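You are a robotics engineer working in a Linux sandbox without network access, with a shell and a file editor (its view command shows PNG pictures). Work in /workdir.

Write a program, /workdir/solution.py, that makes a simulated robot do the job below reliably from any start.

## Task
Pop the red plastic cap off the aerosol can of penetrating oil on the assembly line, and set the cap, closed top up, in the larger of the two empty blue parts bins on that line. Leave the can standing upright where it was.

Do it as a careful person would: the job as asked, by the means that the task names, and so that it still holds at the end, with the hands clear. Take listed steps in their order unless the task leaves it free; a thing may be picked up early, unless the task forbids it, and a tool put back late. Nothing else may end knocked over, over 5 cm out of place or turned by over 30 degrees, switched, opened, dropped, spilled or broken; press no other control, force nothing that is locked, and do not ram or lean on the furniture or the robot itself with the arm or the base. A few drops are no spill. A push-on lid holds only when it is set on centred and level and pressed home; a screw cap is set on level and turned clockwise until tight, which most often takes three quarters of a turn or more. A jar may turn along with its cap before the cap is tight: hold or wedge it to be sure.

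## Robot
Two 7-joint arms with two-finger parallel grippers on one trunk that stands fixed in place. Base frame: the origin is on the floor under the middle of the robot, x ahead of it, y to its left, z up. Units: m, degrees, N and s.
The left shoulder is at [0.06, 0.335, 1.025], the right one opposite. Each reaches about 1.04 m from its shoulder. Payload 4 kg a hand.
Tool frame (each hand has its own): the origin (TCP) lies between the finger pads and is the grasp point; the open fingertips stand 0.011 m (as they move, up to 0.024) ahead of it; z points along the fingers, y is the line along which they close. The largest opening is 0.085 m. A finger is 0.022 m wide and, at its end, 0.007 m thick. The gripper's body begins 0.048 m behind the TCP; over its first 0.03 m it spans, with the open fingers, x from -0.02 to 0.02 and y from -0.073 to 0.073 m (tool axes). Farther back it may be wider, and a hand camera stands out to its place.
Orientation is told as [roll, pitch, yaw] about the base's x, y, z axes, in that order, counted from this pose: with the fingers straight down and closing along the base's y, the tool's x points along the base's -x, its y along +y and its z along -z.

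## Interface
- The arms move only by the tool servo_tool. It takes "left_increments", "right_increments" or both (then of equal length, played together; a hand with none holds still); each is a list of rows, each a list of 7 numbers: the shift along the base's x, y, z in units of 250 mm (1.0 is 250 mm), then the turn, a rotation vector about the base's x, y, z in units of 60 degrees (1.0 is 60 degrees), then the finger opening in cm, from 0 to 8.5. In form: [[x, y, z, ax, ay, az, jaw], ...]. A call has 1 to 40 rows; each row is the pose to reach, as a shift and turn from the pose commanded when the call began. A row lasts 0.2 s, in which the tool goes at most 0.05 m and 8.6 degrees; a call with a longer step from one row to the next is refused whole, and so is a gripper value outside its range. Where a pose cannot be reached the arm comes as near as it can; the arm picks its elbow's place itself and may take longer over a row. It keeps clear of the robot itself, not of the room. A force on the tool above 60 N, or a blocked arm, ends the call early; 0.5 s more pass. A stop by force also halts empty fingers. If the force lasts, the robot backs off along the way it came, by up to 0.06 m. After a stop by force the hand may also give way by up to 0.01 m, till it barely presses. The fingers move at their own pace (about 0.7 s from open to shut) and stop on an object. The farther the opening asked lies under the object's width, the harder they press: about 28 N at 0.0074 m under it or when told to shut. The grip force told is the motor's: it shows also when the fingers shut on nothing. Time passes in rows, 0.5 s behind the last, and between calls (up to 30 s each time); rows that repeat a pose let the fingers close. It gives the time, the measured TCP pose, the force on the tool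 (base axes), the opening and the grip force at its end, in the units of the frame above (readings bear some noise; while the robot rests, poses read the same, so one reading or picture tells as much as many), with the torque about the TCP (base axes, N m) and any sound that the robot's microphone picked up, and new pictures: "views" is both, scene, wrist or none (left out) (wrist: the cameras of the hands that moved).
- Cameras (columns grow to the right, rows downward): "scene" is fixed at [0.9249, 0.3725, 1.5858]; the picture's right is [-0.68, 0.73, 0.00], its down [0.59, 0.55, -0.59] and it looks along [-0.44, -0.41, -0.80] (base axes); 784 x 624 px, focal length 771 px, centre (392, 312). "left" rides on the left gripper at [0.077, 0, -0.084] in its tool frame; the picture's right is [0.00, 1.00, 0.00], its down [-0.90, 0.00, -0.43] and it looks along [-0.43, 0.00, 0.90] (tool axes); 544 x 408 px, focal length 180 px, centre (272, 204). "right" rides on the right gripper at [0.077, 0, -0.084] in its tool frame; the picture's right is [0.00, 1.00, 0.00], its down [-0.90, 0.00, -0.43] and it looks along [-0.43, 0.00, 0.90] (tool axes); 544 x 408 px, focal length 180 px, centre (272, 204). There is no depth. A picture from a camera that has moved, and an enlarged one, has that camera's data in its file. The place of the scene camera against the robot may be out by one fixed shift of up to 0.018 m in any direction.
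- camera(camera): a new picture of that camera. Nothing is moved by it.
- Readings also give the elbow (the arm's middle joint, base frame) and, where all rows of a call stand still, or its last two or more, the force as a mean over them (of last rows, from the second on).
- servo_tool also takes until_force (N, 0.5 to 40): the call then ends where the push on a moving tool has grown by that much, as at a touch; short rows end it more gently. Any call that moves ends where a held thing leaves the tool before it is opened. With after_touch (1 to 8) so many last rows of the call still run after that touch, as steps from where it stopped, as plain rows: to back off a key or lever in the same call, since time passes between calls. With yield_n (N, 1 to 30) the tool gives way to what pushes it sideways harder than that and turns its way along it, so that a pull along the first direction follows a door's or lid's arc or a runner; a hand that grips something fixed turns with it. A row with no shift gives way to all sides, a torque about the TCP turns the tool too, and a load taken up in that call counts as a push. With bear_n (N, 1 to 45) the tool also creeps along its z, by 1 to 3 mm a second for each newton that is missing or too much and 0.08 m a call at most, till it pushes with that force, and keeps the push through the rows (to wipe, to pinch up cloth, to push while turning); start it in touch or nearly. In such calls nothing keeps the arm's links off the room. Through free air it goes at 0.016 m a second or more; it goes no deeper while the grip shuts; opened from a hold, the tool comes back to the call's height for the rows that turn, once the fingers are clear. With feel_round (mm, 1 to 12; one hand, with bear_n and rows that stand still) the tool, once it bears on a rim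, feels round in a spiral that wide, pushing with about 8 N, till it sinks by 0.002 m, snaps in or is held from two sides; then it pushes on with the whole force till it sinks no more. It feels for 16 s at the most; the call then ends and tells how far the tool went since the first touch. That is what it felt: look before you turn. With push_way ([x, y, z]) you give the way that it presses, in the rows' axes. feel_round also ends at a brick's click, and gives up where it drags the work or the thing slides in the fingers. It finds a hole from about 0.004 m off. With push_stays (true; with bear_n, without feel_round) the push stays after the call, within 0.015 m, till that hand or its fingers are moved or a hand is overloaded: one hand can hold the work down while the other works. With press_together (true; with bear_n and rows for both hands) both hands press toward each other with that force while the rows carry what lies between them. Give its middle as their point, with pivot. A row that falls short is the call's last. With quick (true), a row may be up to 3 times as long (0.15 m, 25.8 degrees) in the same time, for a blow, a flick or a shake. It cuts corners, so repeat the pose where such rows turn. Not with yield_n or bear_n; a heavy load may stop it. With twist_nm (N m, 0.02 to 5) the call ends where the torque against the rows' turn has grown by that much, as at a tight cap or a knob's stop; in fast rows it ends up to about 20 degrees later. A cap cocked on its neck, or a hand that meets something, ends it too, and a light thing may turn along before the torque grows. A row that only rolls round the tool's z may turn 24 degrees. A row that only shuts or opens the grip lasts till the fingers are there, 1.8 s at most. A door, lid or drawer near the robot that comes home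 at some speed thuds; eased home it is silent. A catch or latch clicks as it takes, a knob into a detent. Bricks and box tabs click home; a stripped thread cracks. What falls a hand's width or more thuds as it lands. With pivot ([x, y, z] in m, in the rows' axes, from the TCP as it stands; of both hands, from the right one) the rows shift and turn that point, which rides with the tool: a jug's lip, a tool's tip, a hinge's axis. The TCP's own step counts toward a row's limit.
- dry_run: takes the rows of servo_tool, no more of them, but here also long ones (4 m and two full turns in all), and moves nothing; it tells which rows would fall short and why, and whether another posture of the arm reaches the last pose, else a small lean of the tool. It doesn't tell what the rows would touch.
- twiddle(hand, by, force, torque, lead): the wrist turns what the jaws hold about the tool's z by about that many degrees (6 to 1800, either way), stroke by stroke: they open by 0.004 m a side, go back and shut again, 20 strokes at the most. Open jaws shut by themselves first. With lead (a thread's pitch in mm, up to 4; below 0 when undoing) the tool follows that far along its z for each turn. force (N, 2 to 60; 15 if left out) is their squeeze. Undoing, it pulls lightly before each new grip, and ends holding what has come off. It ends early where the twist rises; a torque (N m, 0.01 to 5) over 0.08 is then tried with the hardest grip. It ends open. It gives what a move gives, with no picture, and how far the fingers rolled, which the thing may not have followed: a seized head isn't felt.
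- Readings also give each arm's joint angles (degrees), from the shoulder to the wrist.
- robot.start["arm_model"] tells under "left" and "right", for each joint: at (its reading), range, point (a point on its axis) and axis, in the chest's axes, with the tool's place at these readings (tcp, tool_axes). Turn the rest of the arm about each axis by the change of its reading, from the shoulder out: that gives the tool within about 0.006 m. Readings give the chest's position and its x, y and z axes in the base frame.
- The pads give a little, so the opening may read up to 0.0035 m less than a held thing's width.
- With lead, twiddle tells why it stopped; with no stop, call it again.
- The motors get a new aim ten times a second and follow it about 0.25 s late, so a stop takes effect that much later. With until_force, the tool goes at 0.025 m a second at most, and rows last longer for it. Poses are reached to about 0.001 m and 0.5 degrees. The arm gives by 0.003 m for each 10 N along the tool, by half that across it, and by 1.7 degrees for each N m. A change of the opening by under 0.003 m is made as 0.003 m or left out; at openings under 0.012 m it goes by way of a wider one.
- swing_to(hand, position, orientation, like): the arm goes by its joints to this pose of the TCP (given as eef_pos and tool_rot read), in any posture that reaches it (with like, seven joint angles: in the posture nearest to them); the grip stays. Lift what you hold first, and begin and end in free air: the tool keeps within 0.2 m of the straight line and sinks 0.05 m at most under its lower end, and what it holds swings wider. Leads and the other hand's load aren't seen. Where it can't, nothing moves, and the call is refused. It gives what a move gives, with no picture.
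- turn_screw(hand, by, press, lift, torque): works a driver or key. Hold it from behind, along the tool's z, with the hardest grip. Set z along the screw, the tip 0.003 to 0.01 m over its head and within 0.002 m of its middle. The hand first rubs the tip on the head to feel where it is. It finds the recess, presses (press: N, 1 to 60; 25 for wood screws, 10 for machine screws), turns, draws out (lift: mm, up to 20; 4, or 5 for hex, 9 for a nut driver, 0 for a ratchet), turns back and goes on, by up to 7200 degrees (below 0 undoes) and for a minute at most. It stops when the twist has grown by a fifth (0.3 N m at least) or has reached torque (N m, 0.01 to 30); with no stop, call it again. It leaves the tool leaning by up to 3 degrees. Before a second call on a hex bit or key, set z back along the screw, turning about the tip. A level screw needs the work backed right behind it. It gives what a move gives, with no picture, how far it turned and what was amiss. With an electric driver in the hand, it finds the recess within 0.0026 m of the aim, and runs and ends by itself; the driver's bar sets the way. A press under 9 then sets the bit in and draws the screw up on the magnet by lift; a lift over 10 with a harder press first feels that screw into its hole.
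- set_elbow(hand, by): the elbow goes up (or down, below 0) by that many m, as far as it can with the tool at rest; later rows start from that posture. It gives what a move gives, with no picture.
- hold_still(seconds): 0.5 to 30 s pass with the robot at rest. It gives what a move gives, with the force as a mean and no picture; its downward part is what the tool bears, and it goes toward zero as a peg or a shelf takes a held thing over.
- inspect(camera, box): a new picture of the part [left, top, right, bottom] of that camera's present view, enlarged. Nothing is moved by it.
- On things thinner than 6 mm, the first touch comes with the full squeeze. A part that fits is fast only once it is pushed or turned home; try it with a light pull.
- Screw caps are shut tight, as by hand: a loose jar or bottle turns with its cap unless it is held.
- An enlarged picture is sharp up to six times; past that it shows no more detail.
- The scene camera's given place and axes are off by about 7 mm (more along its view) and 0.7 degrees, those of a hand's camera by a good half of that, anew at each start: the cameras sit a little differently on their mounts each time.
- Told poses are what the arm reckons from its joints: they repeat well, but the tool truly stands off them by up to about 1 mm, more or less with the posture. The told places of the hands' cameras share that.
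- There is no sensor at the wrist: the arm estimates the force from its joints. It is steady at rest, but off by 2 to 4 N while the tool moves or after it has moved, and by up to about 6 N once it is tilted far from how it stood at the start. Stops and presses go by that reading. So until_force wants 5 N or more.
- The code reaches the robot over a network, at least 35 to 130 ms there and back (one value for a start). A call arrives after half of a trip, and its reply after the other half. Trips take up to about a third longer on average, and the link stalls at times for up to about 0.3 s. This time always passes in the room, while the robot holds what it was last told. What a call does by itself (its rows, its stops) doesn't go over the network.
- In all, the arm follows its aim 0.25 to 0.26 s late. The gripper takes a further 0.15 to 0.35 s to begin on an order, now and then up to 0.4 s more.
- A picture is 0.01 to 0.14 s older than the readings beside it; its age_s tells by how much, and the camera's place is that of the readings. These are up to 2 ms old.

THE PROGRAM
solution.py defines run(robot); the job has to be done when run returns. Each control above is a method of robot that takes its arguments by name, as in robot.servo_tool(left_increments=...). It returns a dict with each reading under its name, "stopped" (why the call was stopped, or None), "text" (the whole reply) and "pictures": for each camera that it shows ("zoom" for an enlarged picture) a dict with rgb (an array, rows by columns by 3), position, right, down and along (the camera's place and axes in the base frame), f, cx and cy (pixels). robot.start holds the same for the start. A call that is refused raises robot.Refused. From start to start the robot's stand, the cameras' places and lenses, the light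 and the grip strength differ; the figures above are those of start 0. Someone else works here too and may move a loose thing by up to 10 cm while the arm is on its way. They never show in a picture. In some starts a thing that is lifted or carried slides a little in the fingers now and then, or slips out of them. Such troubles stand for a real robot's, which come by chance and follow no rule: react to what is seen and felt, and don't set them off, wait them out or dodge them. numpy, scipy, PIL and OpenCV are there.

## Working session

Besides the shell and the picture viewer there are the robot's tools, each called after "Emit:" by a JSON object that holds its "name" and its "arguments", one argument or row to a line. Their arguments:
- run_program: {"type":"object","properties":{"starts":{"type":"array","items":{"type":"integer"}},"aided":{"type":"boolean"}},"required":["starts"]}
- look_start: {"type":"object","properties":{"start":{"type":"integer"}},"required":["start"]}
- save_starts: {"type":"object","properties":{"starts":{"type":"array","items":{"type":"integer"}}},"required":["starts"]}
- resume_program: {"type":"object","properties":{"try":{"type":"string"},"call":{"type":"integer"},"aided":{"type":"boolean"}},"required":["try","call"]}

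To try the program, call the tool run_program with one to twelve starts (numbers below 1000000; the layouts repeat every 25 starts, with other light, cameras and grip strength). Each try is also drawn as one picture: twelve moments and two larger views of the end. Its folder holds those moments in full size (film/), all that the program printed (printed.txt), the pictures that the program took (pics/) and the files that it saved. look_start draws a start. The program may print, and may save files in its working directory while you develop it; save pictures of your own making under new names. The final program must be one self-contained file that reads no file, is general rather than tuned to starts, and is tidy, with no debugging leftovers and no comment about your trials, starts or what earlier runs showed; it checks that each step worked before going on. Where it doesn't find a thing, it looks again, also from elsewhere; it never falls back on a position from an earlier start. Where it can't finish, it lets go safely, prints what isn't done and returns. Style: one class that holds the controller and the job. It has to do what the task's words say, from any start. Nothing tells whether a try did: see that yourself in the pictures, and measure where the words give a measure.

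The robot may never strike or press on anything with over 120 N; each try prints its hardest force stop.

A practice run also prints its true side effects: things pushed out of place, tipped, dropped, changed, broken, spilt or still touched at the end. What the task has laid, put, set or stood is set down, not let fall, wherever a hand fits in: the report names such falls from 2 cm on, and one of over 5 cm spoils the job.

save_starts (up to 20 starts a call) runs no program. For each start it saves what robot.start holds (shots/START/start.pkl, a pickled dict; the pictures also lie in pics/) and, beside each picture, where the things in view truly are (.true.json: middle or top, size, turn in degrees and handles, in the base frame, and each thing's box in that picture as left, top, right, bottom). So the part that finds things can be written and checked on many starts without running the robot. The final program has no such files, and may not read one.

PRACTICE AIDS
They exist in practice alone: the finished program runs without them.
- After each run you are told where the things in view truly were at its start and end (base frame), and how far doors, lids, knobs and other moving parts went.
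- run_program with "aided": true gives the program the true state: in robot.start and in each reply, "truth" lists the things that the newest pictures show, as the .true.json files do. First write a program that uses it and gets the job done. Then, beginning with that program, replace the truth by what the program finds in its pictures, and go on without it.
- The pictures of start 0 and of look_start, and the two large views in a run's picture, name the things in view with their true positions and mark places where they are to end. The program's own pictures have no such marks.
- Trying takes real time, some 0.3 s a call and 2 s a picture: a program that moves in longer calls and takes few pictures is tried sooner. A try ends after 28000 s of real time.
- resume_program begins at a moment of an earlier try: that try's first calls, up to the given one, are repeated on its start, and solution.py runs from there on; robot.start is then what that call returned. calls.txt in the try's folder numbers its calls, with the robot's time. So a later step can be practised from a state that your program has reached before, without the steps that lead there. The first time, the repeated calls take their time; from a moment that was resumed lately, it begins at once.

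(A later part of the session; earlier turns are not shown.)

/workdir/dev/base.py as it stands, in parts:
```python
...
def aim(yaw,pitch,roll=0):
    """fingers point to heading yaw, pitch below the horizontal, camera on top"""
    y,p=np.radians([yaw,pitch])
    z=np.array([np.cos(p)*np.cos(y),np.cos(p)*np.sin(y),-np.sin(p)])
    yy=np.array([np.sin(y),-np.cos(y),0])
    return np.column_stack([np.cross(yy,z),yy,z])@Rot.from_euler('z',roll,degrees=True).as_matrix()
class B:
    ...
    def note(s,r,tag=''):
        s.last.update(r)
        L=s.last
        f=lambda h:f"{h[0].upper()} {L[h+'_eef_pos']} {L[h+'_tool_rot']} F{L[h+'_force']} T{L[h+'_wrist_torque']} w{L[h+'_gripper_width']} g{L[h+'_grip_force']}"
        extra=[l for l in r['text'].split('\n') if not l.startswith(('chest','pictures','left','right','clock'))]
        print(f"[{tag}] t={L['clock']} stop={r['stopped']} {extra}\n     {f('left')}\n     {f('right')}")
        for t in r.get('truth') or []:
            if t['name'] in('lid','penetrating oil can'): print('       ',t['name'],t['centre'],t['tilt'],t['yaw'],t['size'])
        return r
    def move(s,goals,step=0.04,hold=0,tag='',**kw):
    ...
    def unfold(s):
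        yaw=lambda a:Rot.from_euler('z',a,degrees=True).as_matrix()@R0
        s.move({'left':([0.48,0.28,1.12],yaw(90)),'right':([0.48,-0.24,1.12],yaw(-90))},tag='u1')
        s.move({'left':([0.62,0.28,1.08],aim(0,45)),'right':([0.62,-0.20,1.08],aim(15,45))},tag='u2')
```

View /workdir/dev/m.png

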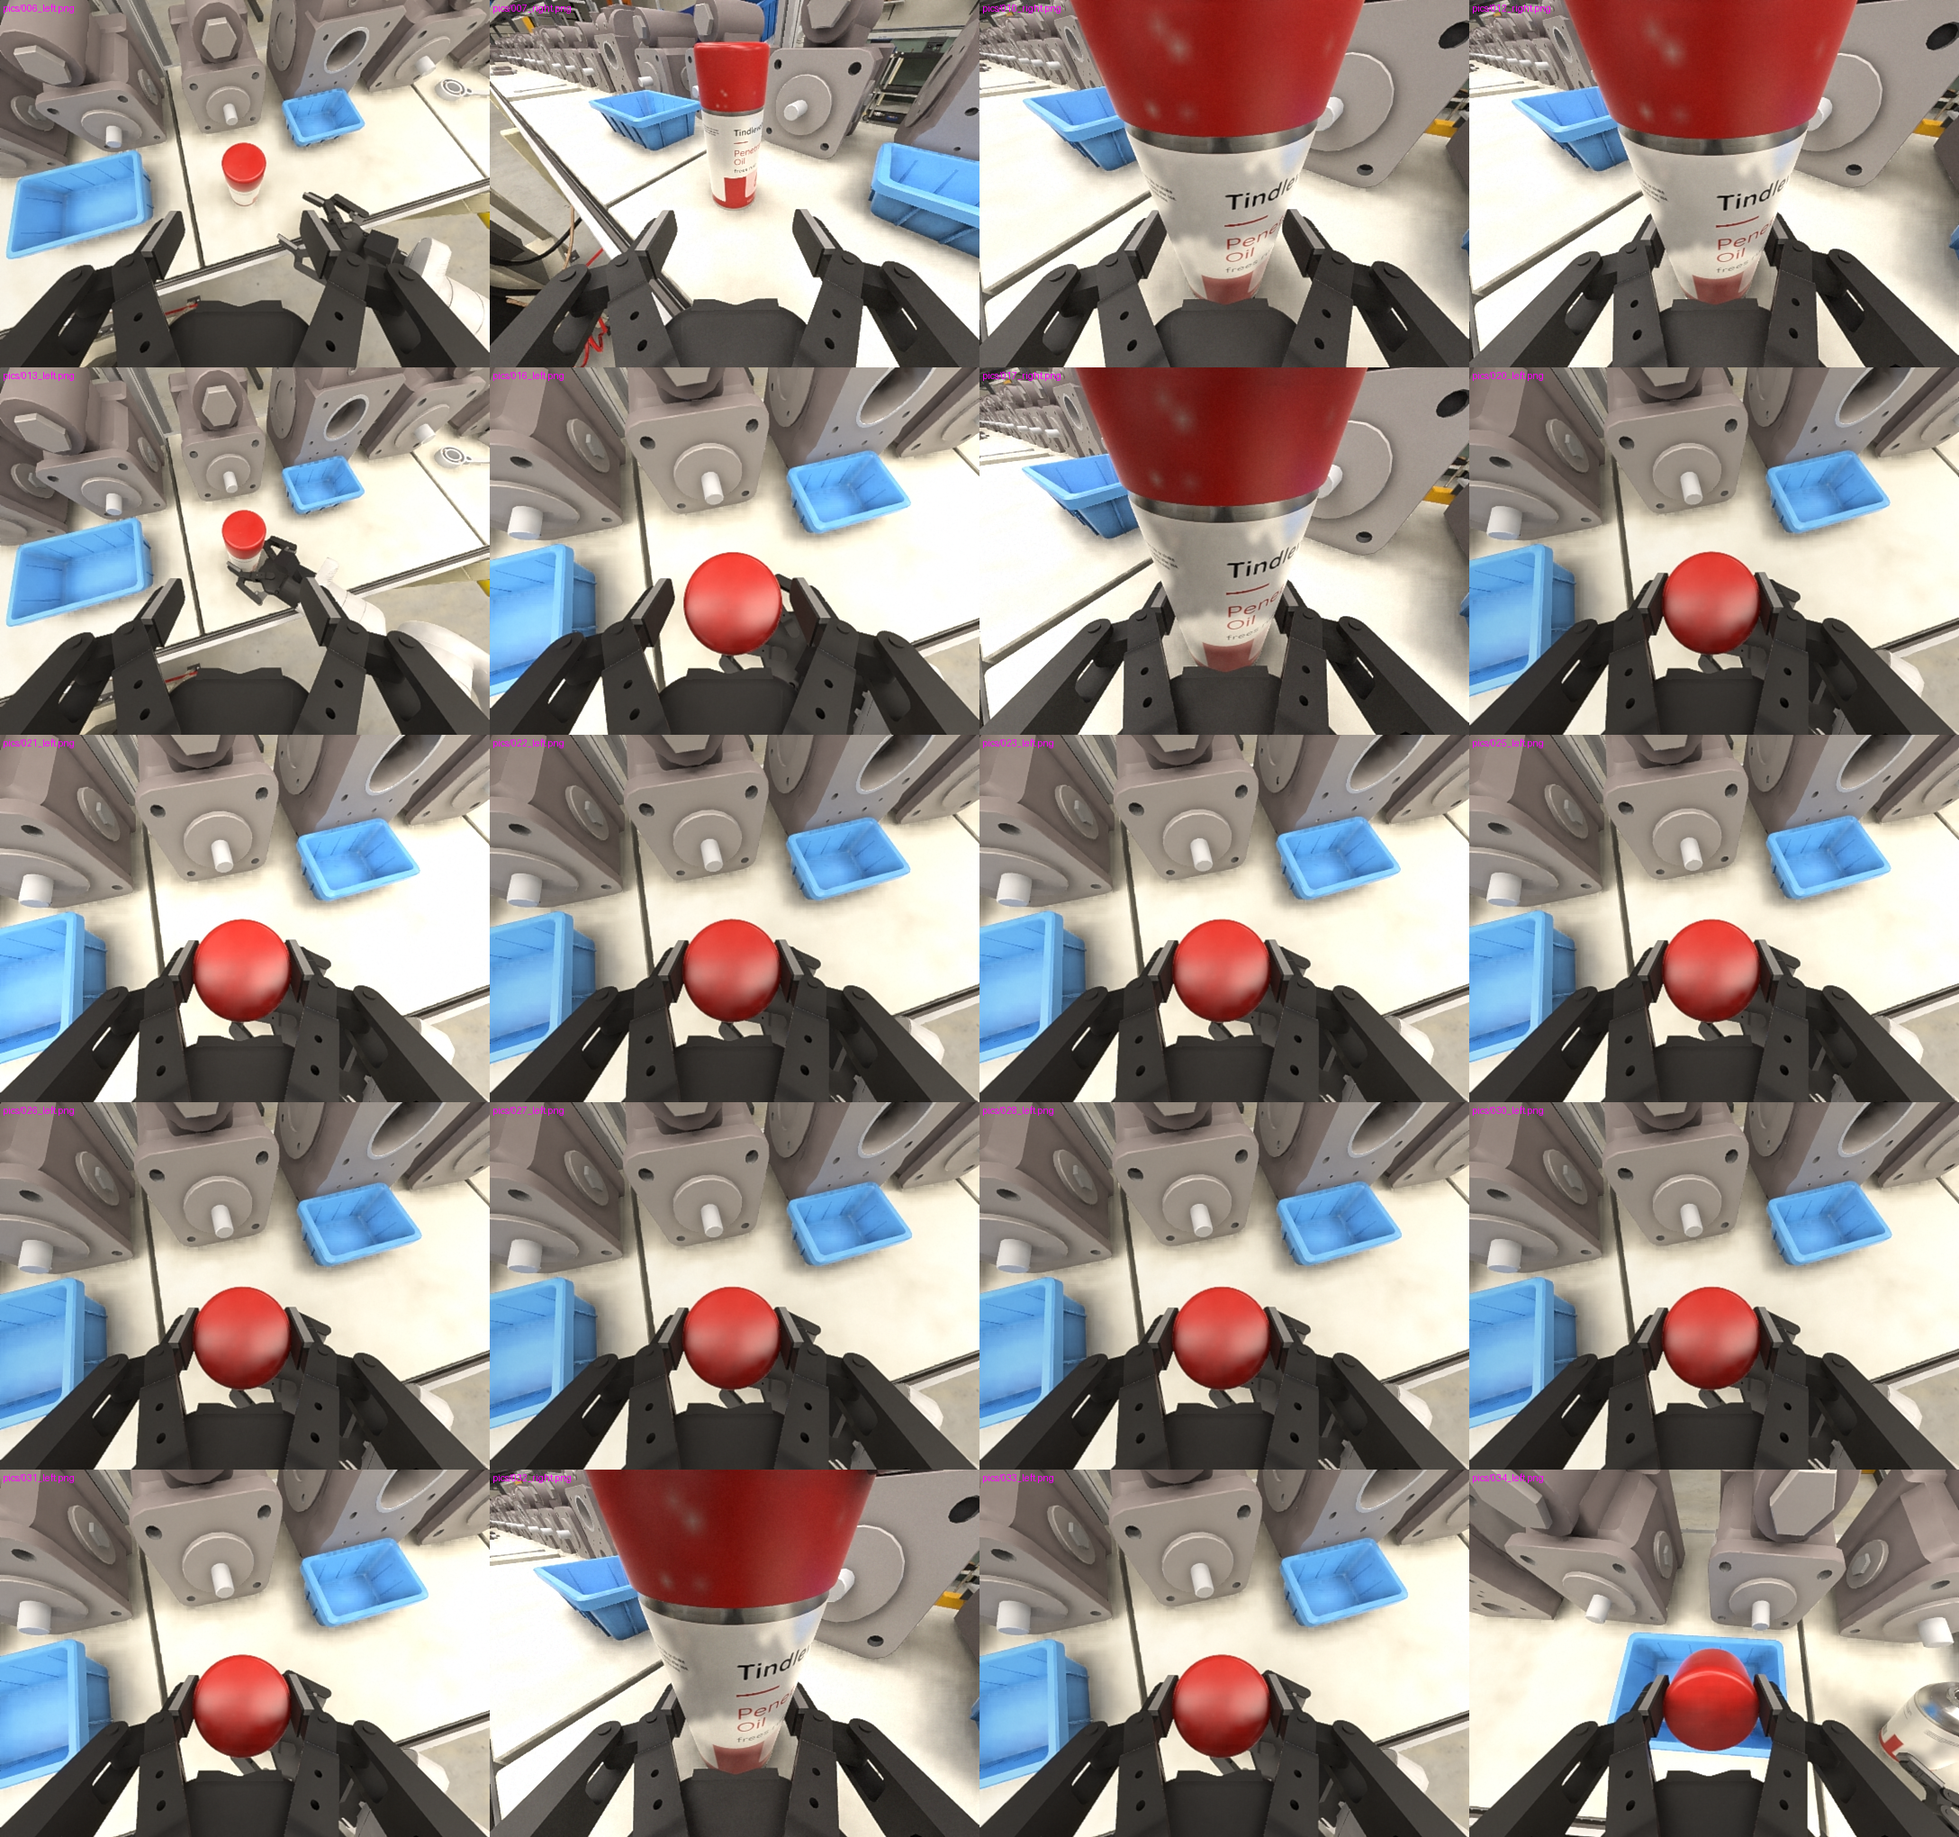

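```bash
cd /workdir; python3 - <<'E'
s=open('dev/base.py').read()
s=s.replace("""g{L[h+'_grip_force']}\"""","""g{L[h+'_grip_force']} q{L[h+'_joint angles']}\"""")
open('dev/base.py','w').write(s)
E
cat dev/base.py > solution.py; cat >> solution.py <<'E'
def run(robot):
    b=B(robot)
    b.unfold()
    T=b.last['truth']
    can=np.array([t for t in T if 'can' in t['name']][0]['centre'])
    RR=aim(38,15);pr=np.array([can[0],can[1],0.83])
    RL=aim(-16,46);pl=np.array([can[0],can[1],0.947])
    b.move({'right':(pr-0.12*RR[:,2],RR),'left':(pl-0.14*RL[:,2],RL)},tag='pre')
    b.move({'right':(pr,RR)},step=0.015,hold=1,tag='in')
    b.jaw['right']=0
    b.move({'right':(None,None)},hold=5,tag='grip')
    b.move({'left':(pl,RL)},step=0.015,hold=1,tag='in')
    b.jaw['left']=0
    b.move({'left':(None,None)},hold=5,tag='grip')
    for k in range(10):
        r=b.note(robot.servo_tool(left_increments=[[0,0,0.002/0.25,0,0,0,0],[0,0,0.004/0.25,0,0,0,0],[0,0,0.004/0.25,0,0,0,0],[0,0,0.004/0.25,0,0,0,0]]),'pull')
        if r['stopped'] or 'pop' in r['text']: break
    print(r['text']); print({k:v for k,v in r.items() if k not in('text','truth')})
    print(robot.dry_run(left_increments=[[0,0,0.2,0,0,0,0]])['text'])
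E
```

```text
(no output)
```

Emit:
{"name": "run_program", "arguments": {
  "starts": [0,1,2],
  "aided": true
}}

```text
start 0: the program ran to its end; ended at 24 s after 11 calls; force stops 0; side effects: store lubricant can is still touched; store lubricant can/cap is still touched; picture: runs/007_start0/film.png
truly, at the start (base frame, m): penetrating oil can middle [0.84, 0.09, 0.861], turned 0.0 degrees
truly, at the end (base frame, m): penetrating oil can middle [0.841, 0.089, 0.861], turned -1.0 degrees; lid middle [0.841, 0.09, 0.944], turned -1.0 degrees; parts bin middle [0.965, -0.145, 0.81], turned 0.0 degrees; pump body middle [1.104, 0.071, 0.907], turned -93.0 degrees; parts bin middle [0.9, 0.409, 0.817], turned 0.0 degrees; pump body middle [1.118, 0.321, 0.907], turned -93.0 degrees; pump casing middle [1.14, -0.18, 0.92], turned -90.0 degrees
truly, parts that move: assembly line stop button slides from 0 (shut) to 10 (open) mm: 0 at the start, 0 to 0 on the way, 0 at the end; marking machine head slides from -7 (shut) to 22 (open) mm: 0 at the start, 0 to 0 on the way, 0 at the end
.9] T[-0.66, 0.81, -0.26] w0.0655 g27.3 q[10.6, 74.8, -26.3, 69.6, 21.2, -32.0, 12.3]
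        penetrating oil can [0.842, 0.09, 0.866] 0 0.0 [0.066, 0.066, 0.162]
        lid [0.841, 0.09, 0.938] 0 0.0 [0.066, 0.066, 0.046]
[pull] t=23.5 stop=None ['heard: pop']
     L [0.84, 0.0899, 0.9582] [-0.4, 44.1, 164.0] F[1.5, 0.5, 0.8] T[0.05, 0.47, 0.12] w0.0652 g27.1 q[18.7, 48.0, 2.3, 65.6, -0.2, 22.3, -1.8]
     R [0.8402, 0.0883, 0.83] [0.3, 74.7, -141.5] F[3.5, 0.3, 2.2] T[-0.65, 0.7, -0.1] w0.0655 g27.4 q[10.5, 75.1, -26.3, 69.6, 21.3, -31.8, 12.2]
        penetrating oil can [0.841, 0.089, 0.861] 0 -1.0 [0.066, 0.066, 0.162]
        lid [0.841, 0.09, 0.944] 0 -1.0 [0.066, 0.066, 0.046]
clock: 23.5
left_eef_pos: [0.84, 0.0899, 0.9582]
left_tool_rot: [-0.4, 44.1, 164.0]
left_force: [1.5, 0.5, 0.8]
left_mean force: [1.96, 0.41, 0.91]
left_wrist_torque: [0.05, 0.47, 0.12]
left_gripper_width: 0.0652
left_grip_force: 27.1
left_joint angles: [18.7, 48.0, 2.3, 65.6, -0.2, 22.3, -1.8]
left_elbow: [0.358, 0.235, 1.3061]
right_eef_pos: [0.8402, 0.0883, 0.83]
right_tool_rot: [0.3, 74.7, -141.5]
right_force: [3.5, 0.3, 2.2]
right_mean force: [2.24, 0.19, 2.62]
right_wrist_torque: [-0.65, 0.7, -0.1]
right_gripper_width: 0.0655
right_grip_force: 27.4
right_joint angles: [10.5, 75.1, -26.3, 69.6, 21.3, -31.8, 12.2]
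right_elbow: [0.46, -0.262, 1.1361]
left joints allow a turn about the tool's z of: [220.0, -210.0]
chest position: [0.0001, 0.0, 1.0248]
chest axes: [[1.0, 0.0, 0.0], [0.0, 1.0, 0.0], [0.0, 0.0, 1.0]]
heard: pop
{'stopped': None, 'clock': 23.5, 'left_eef_pos': [0.84, 0.0899, 0.9582], 'left_tool_rot': [-0.4, 44.1, 164.0], 'left_force': [1.5, 0.5, 0.8], 'left_mean force': [1.96, 0.41, 0.91], 'left_wrist_torque': [0.05, 0.47, 0.12], 'left_gripper_width': 0.0652, 'left_grip_force': 27.1, 'left_joint angles': [18.7, 48.0, 2.3, 65.6, -0.2, 22.3, -1.8], 'left_elbow': [0.358, 0.235, 1.3061], 'right_eef_pos': [0.8402, 0.0883, 0.83], 'right_tool_rot': [0.3, 74.7, -141.5], 'right_force': [3.5, 0.3, 2.2], 'right_mean force': [2.24, 0.19, 2.62], 'right_wrist_torque': [-0.65, 0.7, -0.1], 'right_gripper_width': 0.0655, 'right_grip_force': 27.4, 'right_joint angles': [10.5, 75.1, -26.3, 69.6, 21.3, -31.8, 12.2], 'right_elbow': [0.46, -0.262, 1.1361], "left joints allow a turn about the tool's z of": [220.0, -210.0], 'chest position': [0.0001, 0.0, 1.0248], 'chest axes': [[1.0, 0.0, 0.0], [0.0, 1.0, 0.0], [0.0, 0.0, 1.0]], 'heard': 'pop', 'pictures': {}}
every row is in reach

start 1: the program ran to its end; ended at 30 s after 15 calls; force stops 0; side effects: store lubricant can is still touched; store lubricant can/cap is still touched; picture: runs/007_start1/film.png
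truly, at the start (base frame, m): penetrating oil can middle [0.94, 0.09, 0.861], turned 0.0 degrees
truly, at the end (base frame, m): penetrating oil can middle [0.941, 0.09, 0.861], turned 0.0 degrees; lid middle [0.942, 0.089, 0.961], turned 0.0 degrees; parts bin middle [1.065, -0.145, 0.81], turned 0.0 degrees; pump body middle [1.204, 0.071, 0.907], turned -93.0 degrees; parts bin middle [1.0, 0.409, 0.817], turned 0.0 degrees; pump body middle [1.218, 0.321, 0.907], turned -93.0 degrees; pump casing middle [1.24, -0.18, 0.92], turned -90.0 degrees
truly, parts that move: marking machine head slides from -7 (shut) to 22 (open) mm: 0 at the start, 0 to 0 on the way, 0 at the end; assembly line stop button slides from 0 (shut) to 10 (open) mm: 0 at the start, 0 to 0 on the way, 0 at the end
[-0.47, 0.0, 0.06] w0.0657 g25.9 q[7.7, 91.0, -53.8, 36.8, 50.3, -6.5, 9.4]
        penetrating oil can [0.941, 0.09, 0.861] 0 0.0 [0.066, 0.066, 0.162]
        lid [0.941, 0.09, 0.933] 1 0.0 [0.066, 0.066, 0.046]
[pull] t=29.5 stop=None ['heard: pop']
     L [0.9403, 0.0895, 0.9738] [0.0, 44.0, 163.6] F[0.9, -2.3, 3.1] T[0.36, 0.36, 0.39] w0.0653 g25.2 q[15.9, 65.5, 5.5, 25.0, -7.8, 45.7, 4.0]
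     R [0.94, 0.0903, 0.8308] [-0.5, 75.0, -142.7] F[-1.5, 1.8, 3.6] T[-0.48, 0.02, 0.05] w0.0657 g26.0 q[7.7, 91.2, -54.0, 36.8, 50.5, -6.7, 9.4]
        penetrating oil can [0.941, 0.09, 0.861] 0 0.0 [0.066, 0.066, 0.162]
        lid [0.942, 0.089, 0.96] 1 0.0 [0.066, 0.066, 0.046]
clock: 29.5
left_eef_pos: [0.9403, 0.0895, 0.9738]
left_tool_rot: [0.0, 44.0, 163.6]
left_force: [0.9, -2.3, 3.1]
left_mean force: [-0.36, -1.6, 3.71]
left_wrist_torque: [0.36, 0.36, 0.39]
left_gripper_width: 0.0653
left_grip_force: 25.2
left_joint angles: [15.9, 65.5, 5.5, 25.0, -7.8, 45.7, 4.0]
left_elbow: [0.4302, 0.2309, 1.199]
right_eef_pos: [0.94, 0.0903, 0.8308]
right_tool_rot: [-0.5, 75.0, -142.7]
right_force: [-1.5, 1.8, 3.6]
right_mean force: [-1.94, 1.5, 3.99]
right_wrist_torque: [-0.48, 0.02, 0.05]
right_gripper_width: 0.0657
right_grip_force: 26.0
right_joint angles: [7.7, 91.2, -54.0, 36.8, 50.5, -6.7, 9.4]
right_elbow: [0.478, -0.2819, 1.0219]
left joints allow a turn about the tool's z of: [180.0, -190.0]
chest position: [0.0002, -0.0, 1.0249]
chest axes: [[1.0, 0.0, 0.0], [0.0, 1.0, 0.0], [0.0, 0.0, 1.0]]
heard: pop
{'stopped': None, 'clock': 29.5, 'left_eef_pos': [0.9403, 0.0895, 0.9738], 'left_tool_rot': [0.0, 44.0, 163.6], 'left_force': [0.9, -2.3, 3.1], 'left_mean force': [-0.36, -1.6, 3.71], 'left_wrist_torque': [0.36, 0.36, 0.39], 'left_gripper_width': 0.0653, 'left_grip_force': 25.2, 'left_joint angles': [15.9, 65.5, 5.5, 25.0, -7.8, 45.7, 4.0], 'left_elbow': [0.4302, 0.2309, 1.199], 'right_eef_pos': [0.94, 0.0903, 0.8308], 'right_tool_rot': [-0.5, 75.0, -142.7], 'right_force': [-1.5, 1.8, 3.6], 'right_mean force': [-1.94, 1.5, 3.99], 'right_wrist_torque': [-0.48, 0.02, 0.05], 'right_gripper_width': 0.0657, 'right_grip_force': 26.0, 'right_joint angles': [7.7, 91.2, -54.0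, 36.8, 50.5, -6.7, 9.4], 'right_elbow': [0.478, -0.2819, 1.0219], "left joints allow a turn about the tool's z of": [180.0, -190.0], 'chest position': [0.0002, -0.0, 1.0249], 'chest axes': [[1.0, 0.0, 0.0], [0.0, 1.0, 0.0], [0.0, 0.0, 1.0]], 'heard': 'pop', 'pictures': {}}
every row is in reach

start 2: the program ran to its end; ended at 26 s after 11 calls; force stops 0; side effects: store lubricant can is still touched; store lubricant can/cap is still touched; picture: runs/007_start2/film.png
truly, at the start (base frame, m): penetrating oil can middle [0.89, 0.09, 0.861], turned 0.0 degrees; marking machine head middle [0.465, 0.699, 0.972], slid to 0.0 (shut -0.007, open 0.022)
truly, at the end (base frame, m): penetrating oil can middle [0.891, 0.09, 0.861], turned 0.0 degrees; lid middle [0.892, 0.089, 0.945], turned 0.0 degrees; parts bin middle [1.015, -0.145, 0.81], turned 0.0 degrees; pump body middle [1.154, 0.071, 0.907], turned -93.0 degrees; parts bin middle [0.95, 0.409, 0.817], turned 0.0 degrees; pump casing middle [1.19, -0.18, 0.92], turned -90.0 degrees
truly, parts that move: marking machine head slides from -7 (shut) to 22 (open) mm: 0 at the start, 0 to 0 on the way, 0 at the end; assembly line stop button slides from 0 (shut) to 10 (open) mm: 0 at the start, 0 to 0 on the way, 0 at the end
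w0.0655 g41.1 q[2.3, 87.8, -56.2, 55.1, 15.3, -16.3, 47.1]
        penetrating oil can [0.893, 0.089, 0.866] 0 0.0 [0.066, 0.066, 0.162]
        lid [0.893, 0.089, 0.938] 0 0.0 [0.066, 0.066, 0.046]
[pull] t=25.6 stop=None ['heard: pop']
     L [0.8903, 0.09, 0.9593] [0.1, 44.0, 164.0] F[-2.7, -0.9, 1.1] T[0.35, -0.3, 0.23] w0.0651 g40.5 q[16.3, 55.3, 0.7, 49.8, -1.1, 30.9, 0.6]
     R [0.8903, 0.0889, 0.8298] [-0.4, 74.7, -142.1] F[2.0, -3.1, -2.9] T[0.34, 0.04, 0.33] w0.0655 g39.9 q[2.3, 88.1, -56.1, 55.0, 15.4, -16.3, 47.2]
        penetrating oil can [0.891, 0.089, 0.861] 0 0.0 [0.066, 0.066, 0.162]
        lid [0.892, 0.089, 0.944] 0 0.0 [0.066, 0.066, 0.046]
clock: 25.6
left_eef_pos: [0.8903, 0.09, 0.9593]
left_tool_rot: [0.1, 44.0, 164.0]
left_force: [-2.7, -0.9, 1.1]
left_mean force: [-2.84, -1.02, 1.05]
left_wrist_torque: [0.35, -0.3, 0.23]
left_gripper_width: 0.0651
left_grip_force: 40.5
left_joint angles: [16.3, 55.3, 0.7, 49.8, -1.1, 30.9, 0.6]
left_elbow: [0.3939, 0.238, 1.264]
right_eef_pos: [0.8903, 0.0889, 0.8298]
right_tool_rot: [-0.4, 74.7, -142.1]
right_force: [2.0, -3.1, -2.9]
right_mean force: [2.05, -3.19, -2.28]
right_wrist_torque: [0.34, 0.04, 0.33]
right_gripper_width: 0.0655
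right_grip_force: 39.9
right_joint angles: [2.3, 88.1, -56.1, 55.0, 15.4, -16.3, 47.2]
right_elbow: [0.4799, -0.3209, 1.0441]
left joints allow a turn about the tool's z of: [200.0, -200.0]
chest position: [0.0, 0.0001, 1.0249]
chest axes: [[1.0, 0.0, 0.0], [0.0, 1.0, 0.0], [0.0, 0.0, 1.0]]
heard: pop
{'stopped': None, 'clock': 25.6, 'left_eef_pos': [0.8903, 0.09, 0.9593], 'left_tool_rot': [0.1, 44.0, 164.0], 'left_force': [-2.7, -0.9, 1.1], 'left_mean force': [-2.84, -1.02, 1.05], 'left_wrist_torque': [0.35, -0.3, 0.23], 'left_gripper_width': 0.0651, 'left_grip_force': 40.5, 'left_joint angles': [16.3, 55.3, 0.7, 49.8, -1.1, 30.9, 0.6], 'left_elbow': [0.3939, 0.238, 1.264], 'right_eef_pos': [0.8903, 0.0889, 0.8298], 'right_tool_rot': [-0.4, 74.7, -142.1], 'right_force': [2.0, -3.1, -2.9], 'right_mean force': [2.05, -3.19, -2.28], 'right_wrist_torque': [0.34, 0.04, 0.33], 'right_gripper_width': 0.0655, 'right_grip_force': 39.9, 'right_joint angles': [2.3, 88.1, -56.1, 55.0, 15.4, -16.3, 47.2], 'right_elbow': [0.4799, -0.3209, 1.0441], "left joints allow a turn about the tool's z of": [200.0, -200.0], 'chest position': [0.0, 0.0001, 1.0249], 'chest axes': [[1.0, 0.0, 0.0], [0.0, 1.0, 0.0], [0.0, 0.0, 1.0]], 'heard': 'pop', 'pictures': {}}
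every row is in reach
```

```bash
cd /workdir/runs; for s in 0 1 2; do echo == $s; grep -E '^\[|^     [LR]' 007_start$s/printed.txt | tail -n +16 | cut -c1-200; done
```

```text
== 0
[in] t=16.1 stop=None []
     L [0.8407, 0.0901, 0.9473] [-0.4, 44.1, 164.1] F[2.9, 1.1, -1.3] T[-0.01, 0.22, -0.16] w0.0851 g0.0 q[18.7, 48.7, 2.3, 66.3, -0.2, 20.9, -1.9]
     R [0.8395, 0.0889, 0.8301] [0.2, 74.8, -141.6] F[3.0, 1.4, 0.8] T[-0.65, 0.6, -0.08] w0.0655 g28.2 q[10.5, 75.1, -26.3, 69.7, 21.2, -32.1, 12.2]
[grip] t=18.5 stop=None []
     L [0.8402, 0.0896, 0.9471] [-0.4, 44.2, 164.0] F[2.1, 0.8, -1.4] T[0.06, 0.06, -0.06] w0.0652 g28.0 q[18.7, 48.7, 2.4, 66.5, -0.2, 20.8, -1.9]
     R [0.8396, 0.0889, 0.8301] [0.2, 74.9, -141.6] F[3.1, 1.6, 0.7] T[-0.57, 0.67, -0.11] w0.0655 g27.5 q[10.5, 75.1, -26.3, 69.7, 21.2, -32.1, 12.2]
[pull] t=19.9 stop=None []
     L [0.8406, 0.0898, 0.9484] [-0.5, 44.2, 163.9] F[3.0, 1.7, -7.5] T[-0.26, -0.09, 0.01] w0.0652 g27.8 q[18.8, 48.6, 2.4, 66.3, -0.2, 20.9, -1.9]
     R [0.8403, 0.0885, 0.8317] [0.4, 74.9, -141.3] F[2.4, 1.8, 3.9] T[-0.66, 0.7, -0.08] w0.0655 g27.8 q[10.5, 75.0, -26.3, 69.6, 21.3, -32.1, 12.2]
[pull] t=21.3 stop=None []
     L [0.8409, 0.0903, 0.9518] [-0.6, 44.3, 163.9] F[2.3, 0.3, -9.6] T[-0.14, -0.42, 0.11] w0.0652 g27.9 q[18.8, 48.4, 2.4, 66.2, -0.1, 21.2, -1.9]
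     R [0.8407, 0.0896, 0.8352] [0.8, 75.1, -141.0] F[1.4, 1.8, 5.9] T[-0.66, 0.81, -0.26] w0.0655 g27.3 q[10.6, 74.8, -26.3, 69.6, 21.2, -32.0, 12.3]
[pull] t=23.5 stop=None ['heard: pop']
     L [0.84, 0.0899, 0.9582] [-0.4, 44.1, 164.0] F[1.5, 0.5, 0.8] T[0.05, 0.47, 0.12] w0.0652 g27.1 q[18.7, 48.0, 2.3, 65.6, -0.2, 22.3, -1.8]
     R [0.8402, 0.0883, 0.83] [0.3, 74.7, -141.5] F[3.5, 0.3, 2.2] T[-0.65, 0.7, -0.1] w0.0655 g27.4 q[10.5, 75.1, -26.3, 69.6, 21.3, -31.8, 12.2]
== 1
[in] t=17.3 stop=None []
     L [0.9399, 0.09, 0.9466] [-0.3, 44.1, 163.4] F[-0.7, -1.7, 3.2] T[0.24, 0.23, 0.19] w0.0852 g0.1 q[16.1, 65.7, 5.4, 29.4, -7.8, 41.0, 4.5]
     R [0.9402, 0.0898, 0.8311] [-0.6, 74.9, -142.7] F[-0.9, 2.2, 0.6] T[-0.41, -0.04, -0.04] w0.0657 g25.4 q[7.7, 91.0, -53.7, 36.9, 50.2, -6.6, 9.4]
[grip] t=19.8 stop=None []
     L [0.9398, 0.0896, 0.9468] [-0.3, 44.1, 163.4] F[-2.7, -0.8, 3.9] T[0.12, 0.21, 0.11] w0.0653 g26.1 q[16.1, 65.6, 5.4, 29.6, -7.8, 40.8, 4.5]
     R [0.9402, 0.09, 0.8311] [-0.5, 75.0, -142.7] F[1.2, 3.3, 1.0] T[-0.38, 0.16, -0.05] w0.0657 g26.9 q[7.7, 91.1, -53.8, 36.9, 50.3, -6.7, 9.4]
[pull] t=21.2 stop=None []
     L [0.9402, 0.0898, 0.9471] [-0.3, 43.9, 163.4] F[-0.5, -2.2, -1.8] T[0.2, 0.23, 0.19] w0.0653 g25.6 q[16.1, 65.9, 5.4, 28.8, -7.8, 41.5, 4.4]
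     R [0.9405, 0.0902, 0.8314] [-1.1, 74.9, -143.3] F[-0.6, 2.2, 2.9] T[-0.43, 0.1, 0.02] w0.0657 g25.6 q[7.7, 91.1, -54.2, 36.7, 50.6, -6.4, 9.3]
[pull] t=22.5 stop=None []
     L [0.9401, 0.0898, 0.9469] [-0.3, 43.8, 163.4] F[0.0, -1.9, -2.1] T[0.19, 0.08, 0.16] w0.0653 g26.2 q[16.1, 66.0, 5.5, 28.4, -7.8, 41.9, 4.3]
     R [0.9402, 0.0904, 0.8312] [-1.5, 74.9, -143.6] F[-1.3, 2.1, 3.3] T[-0.43, 0.15, 0.01] w0.0657 g25.7 q[7.6, 91.2, -54.3, 36.8, 50.6, -6.4, 9.3]
[pull] t=23.9 stop=None []
     L [0.94, 0.0903, 0.9469] [-0.1, 43.6, 163.5] F[0.7, -1.7, -1.6] T[0.28, 0.16, 0.2] w0.0653 g25.7 q[16.0, 66.2, 5.4, 28.1, -7.8, 42.3, 4.3]
     R [0.94, 0.0904, 0.831] [-1.2, 74.8, -143.3] F[-1.6, 2.0, 3.5] T[-0.45, 0.16, 0.0] w0.0657 g25.6 q[7.7, 91.1, -54.1, 36.8, 50.5, -6.4, 9.3]
[pull] t=25.2 stop=None []
     L [0.94, 0.0904, 0.9471] [-0.2, 43.4, 163.5] F[2.3, -2.3, -1.9] T[0.33, 0.11, 0.23] w0.0653 g25.5 q[16.0, 66.3, 5.4, 27.6, -7.8, 42.8, 4.3]
     R [0.9399, 0.0905, 0.8309] [-0.8, 74.8, -142.9] F[-3.0, 1.9, 3.7] T[-0.55, 0.05, -0.04] w0.0657 g25.3 q[7.7, 91.0, -53.9, 36.8, 50.4, -6.5, 9.4]
[pull] t=26.6 stop=None []
     L [0.9399, 0.0905, 0.947] [-0.2, 43.2, 163.5] F[2.8, -1.7, -2.0] T[0.22, 0.11, 0.15] w0.0653 g25.2 q[16.0, 66.5, 5.5, 26.9, -7.7, 43.5, 4.2]
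     R [0.9399, 0.0906, 0.8309] [-0.6, 74.9, -142.7] F[-2.8, 1.5, 3.2] T[-0.48, 0.0, 0.04] w0.0657 g25.6 q[7.8, 91.0, -53.7, 36.8, 50.2, -6.6, 9.4]
[pull] t=28.0 stop=None []
     L [0.9401, 0.0901, 0.9471] [-0.3, 42.9, 163.4] F[2.2, -1.3, -1.7] T[0.33, 0.0, 0.15] w0.0653 g26.0 q[16.0, 66.9, 5.6, 26.0, -7.7, 44.3, 4.0]
     R [0.94, 0.0903, 0.8309] [-0.9, 74.9, -143.0] F[-2.7, 1.7, 3.9] T[-0.47, 0.0, 0.06] w0.0657 g25.9 q[7.7, 91.0, -53.8, 36.8, 50.3, -6.5, 9.4]
[pull] t=29.5 stop=None ['heard: pop']
     L [0.9403, 0.0895, 0.9738] [0.0, 44.0, 163.6] F[0.9, -2.3, 3.1] T[0.36, 0.36, 0.39] w0.0653 g25.2 q[15.9, 65.5, 5.5, 25.0, -7.8, 45.7, 4.0]
     R [0.94, 0.0903, 0.8308] [-0.5, 75.0, -142.7] F[-1.5, 1.8, 3.6] T[-0.48, 0.02, 0.05] w0.0657 g26.0 q[7.7, 91.2, -54.0, 36.8, 50.5, -6.7, 9.4]
== 2
[in] t=18.8 stop=None []
     L [0.8903, 0.0902, 0.9463] [0.1, 44.0, 164.0] F[-2.2, -2.0, 0.6] T[0.33, -0.22, 0.46] w0.0851 g0.1 q[16.3, 55.9, 0.7, 51.1, -1.1, 29.1, 0.6]
     R [0.8905, 0.0889, 0.8303] [-0.4, 74.8, -142.1] F[2.0, -1.8, -2.3] T[0.42, -0.09, 0.25] w0.0655 g40.4 q[2.3, 88.2, -56.3, 55.0, 15.6, -16.4, 47.2]
[grip] t=21.3 stop=None []
     L [0.8897, 0.09, 0.9476] [0.1, 44.0, 164.0] F[-2.4, -2.4, 2.6] T[0.39, -0.21, 0.46] w0.0651 g40.7 q[16.3, 55.8, 0.7, 51.0, -1.2, 29.2, 0.7]
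     R [0.8904, 0.089, 0.83] [-0.4, 74.9, -142.1] F[2.5, -1.9, -2.1] T[0.41, -0.09, 0.22] w0.0655 g39.8 q[2.3, 88.3, -56.4, 55.0, 15.7, -16.4, 47.2]
[pull] t=22.7 stop=None []
     L [0.8902, 0.0897, 0.9489] [0.1, 43.9, 164.0] F[-2.1, -2.4, -2.6] T[0.42, -0.28, 0.46] w0.0651 g40.3 q[16.3, 55.8, 0.7, 50.7, -1.1, 29.6, 0.7]
     R [0.8908, 0.0889, 0.8316] [-0.6, 74.9, -142.4] F[1.8, -1.7, -1.7] T[0.38, 0.02, 0.12] w0.0655 g40.7 q[2.3, 88.1, -56.3, 55.0, 15.6, -16.4, 47.1]
[pull] t=24.1 stop=None []
     L [0.8908, 0.0899, 0.9525] [0.0, 44.0, 163.9] F[-2.2, -1.5, -8.1] T[0.34, -0.61, 0.43] w0.0651 g40.3 q[16.3, 55.6, 0.7, 50.4, -1.1, 30.0, 0.7]
     R [0.8914, 0.0888, 0.8353] [-0.5, 74.9, -142.3] F[0.1, -2.4, 2.2] T[0.48, -0.12, 0.15] w0.0655 g41.1 q[2.3, 87.8, -56.2, 55.1, 15.3, -16.3, 47.1]
[pull] t=25.6 stop=None ['heard: pop']
     L [0.8903, 0.09, 0.9593] [0.1, 44.0, 164.0] F[-2.7, -0.9, 1.1] T[0.35, -0.3, 0.23] w0.0651 g40.5 q[16.3, 55.3, 0.7, 49.8, -1.1, 30.9, 0.6]
     R [0.8903, 0.0889, 0.8298] [-0.4, 74.7, -142.1] F[2.0, -3.1, -2.9] T[0.34, 0.04, 0.33] w0.0655 g39.9 q[2.3, 88.1, -56.1, 55.0, 15.4, -16.3, 47.2]
```

```bash
cd /workdir; cat dev/base.py > solution.py; cat >> solution.py <<'E'
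def run(robot):
    b=B(robot)
    b.unfold()
    get=lambda:np.array([t for t in b.last['truth'] if 'can' in t['name']][0]['centre'])
    can=get()
    RR=aim(38,15);pr=np.array([can[0],can[1],0.83])
    RL=aim(-16,46);pl=np.array([can[0],can[1],0.947])
    b.move({'right':(pr-0.12*RR[:,2],RR),'left':(pl-0.14*RL[:,2],RL)},tag='pre')
    if np.linalg.norm(get()-can)>0.003: print('MOVED',can,get());return
    b.move({'right':(pr,RR)},step=0.015,hold=1,tag='in')
    b.jaw['right']=0
    b.move({'right':(None,None)},hold=5,tag='grip')
    if np.linalg.norm(get()-can)>0.003: print('MOVED',can,get());return
    b.move({'left':(pl,RL)},step=0.015,hold=1,tag='in')
    b.jaw['left']=0
    b.move({'left':(None,None)},hold=5,tag='grip')
    z0=b.last['left_eef_pos'][2];cmd=0
    F0=np.array(b.last['left_mean force']);G0=np.array(b.last['right_mean force'])
    def log(tag,r):
        lid=[t for t in r['truth'] if t['name']=='lid'][0];c=[t for t in r['truth'] if 'can' in t['name']][0]
        print('>>',tag,'dz %.4f'%(r['left_eef_pos'][2]-z0),'FL',np.round(r['left_mean force']-F0,1),'FR',np.round(r['right_mean force']-G0,1),'TL',r['left_wrist_torque'],'TR',r['right_wrist_torque'],r['left_tool_rot'],lid['centre'],lid['tilt'],c['centre'],c['tilt'],r.get('heard'),r['stopped'])
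    for k in range(14):
        row=[0,0,0.002/0.25,0,0,0,0];cmd+=0.002
        r=robot.servo_tool(left_increments=[row]*4);log('pull %.3f'%cmd,r)
        if r['stopped'] or 'pop' in r['text']: return
        if cmd-(r['left_eef_pos'][2]-z0)>0.007 and r['left_eef_pos'][2]-z0<0.002: break
    ax=np.array([RL[0,2],RL[1,2],0]);ax/=np.linalg.norm(ax)
    for k in range(10):
        row=[0,0,0,*(ax*1/60),0]
        r=robot.servo_tool(left_increments=[row]*4,pivot=[0,0,-0.037]);log('roll %d'%(k+1),r)
        if r['stopped'] or 'pop' in r['text']: return
E
```

```text
(no output)
```

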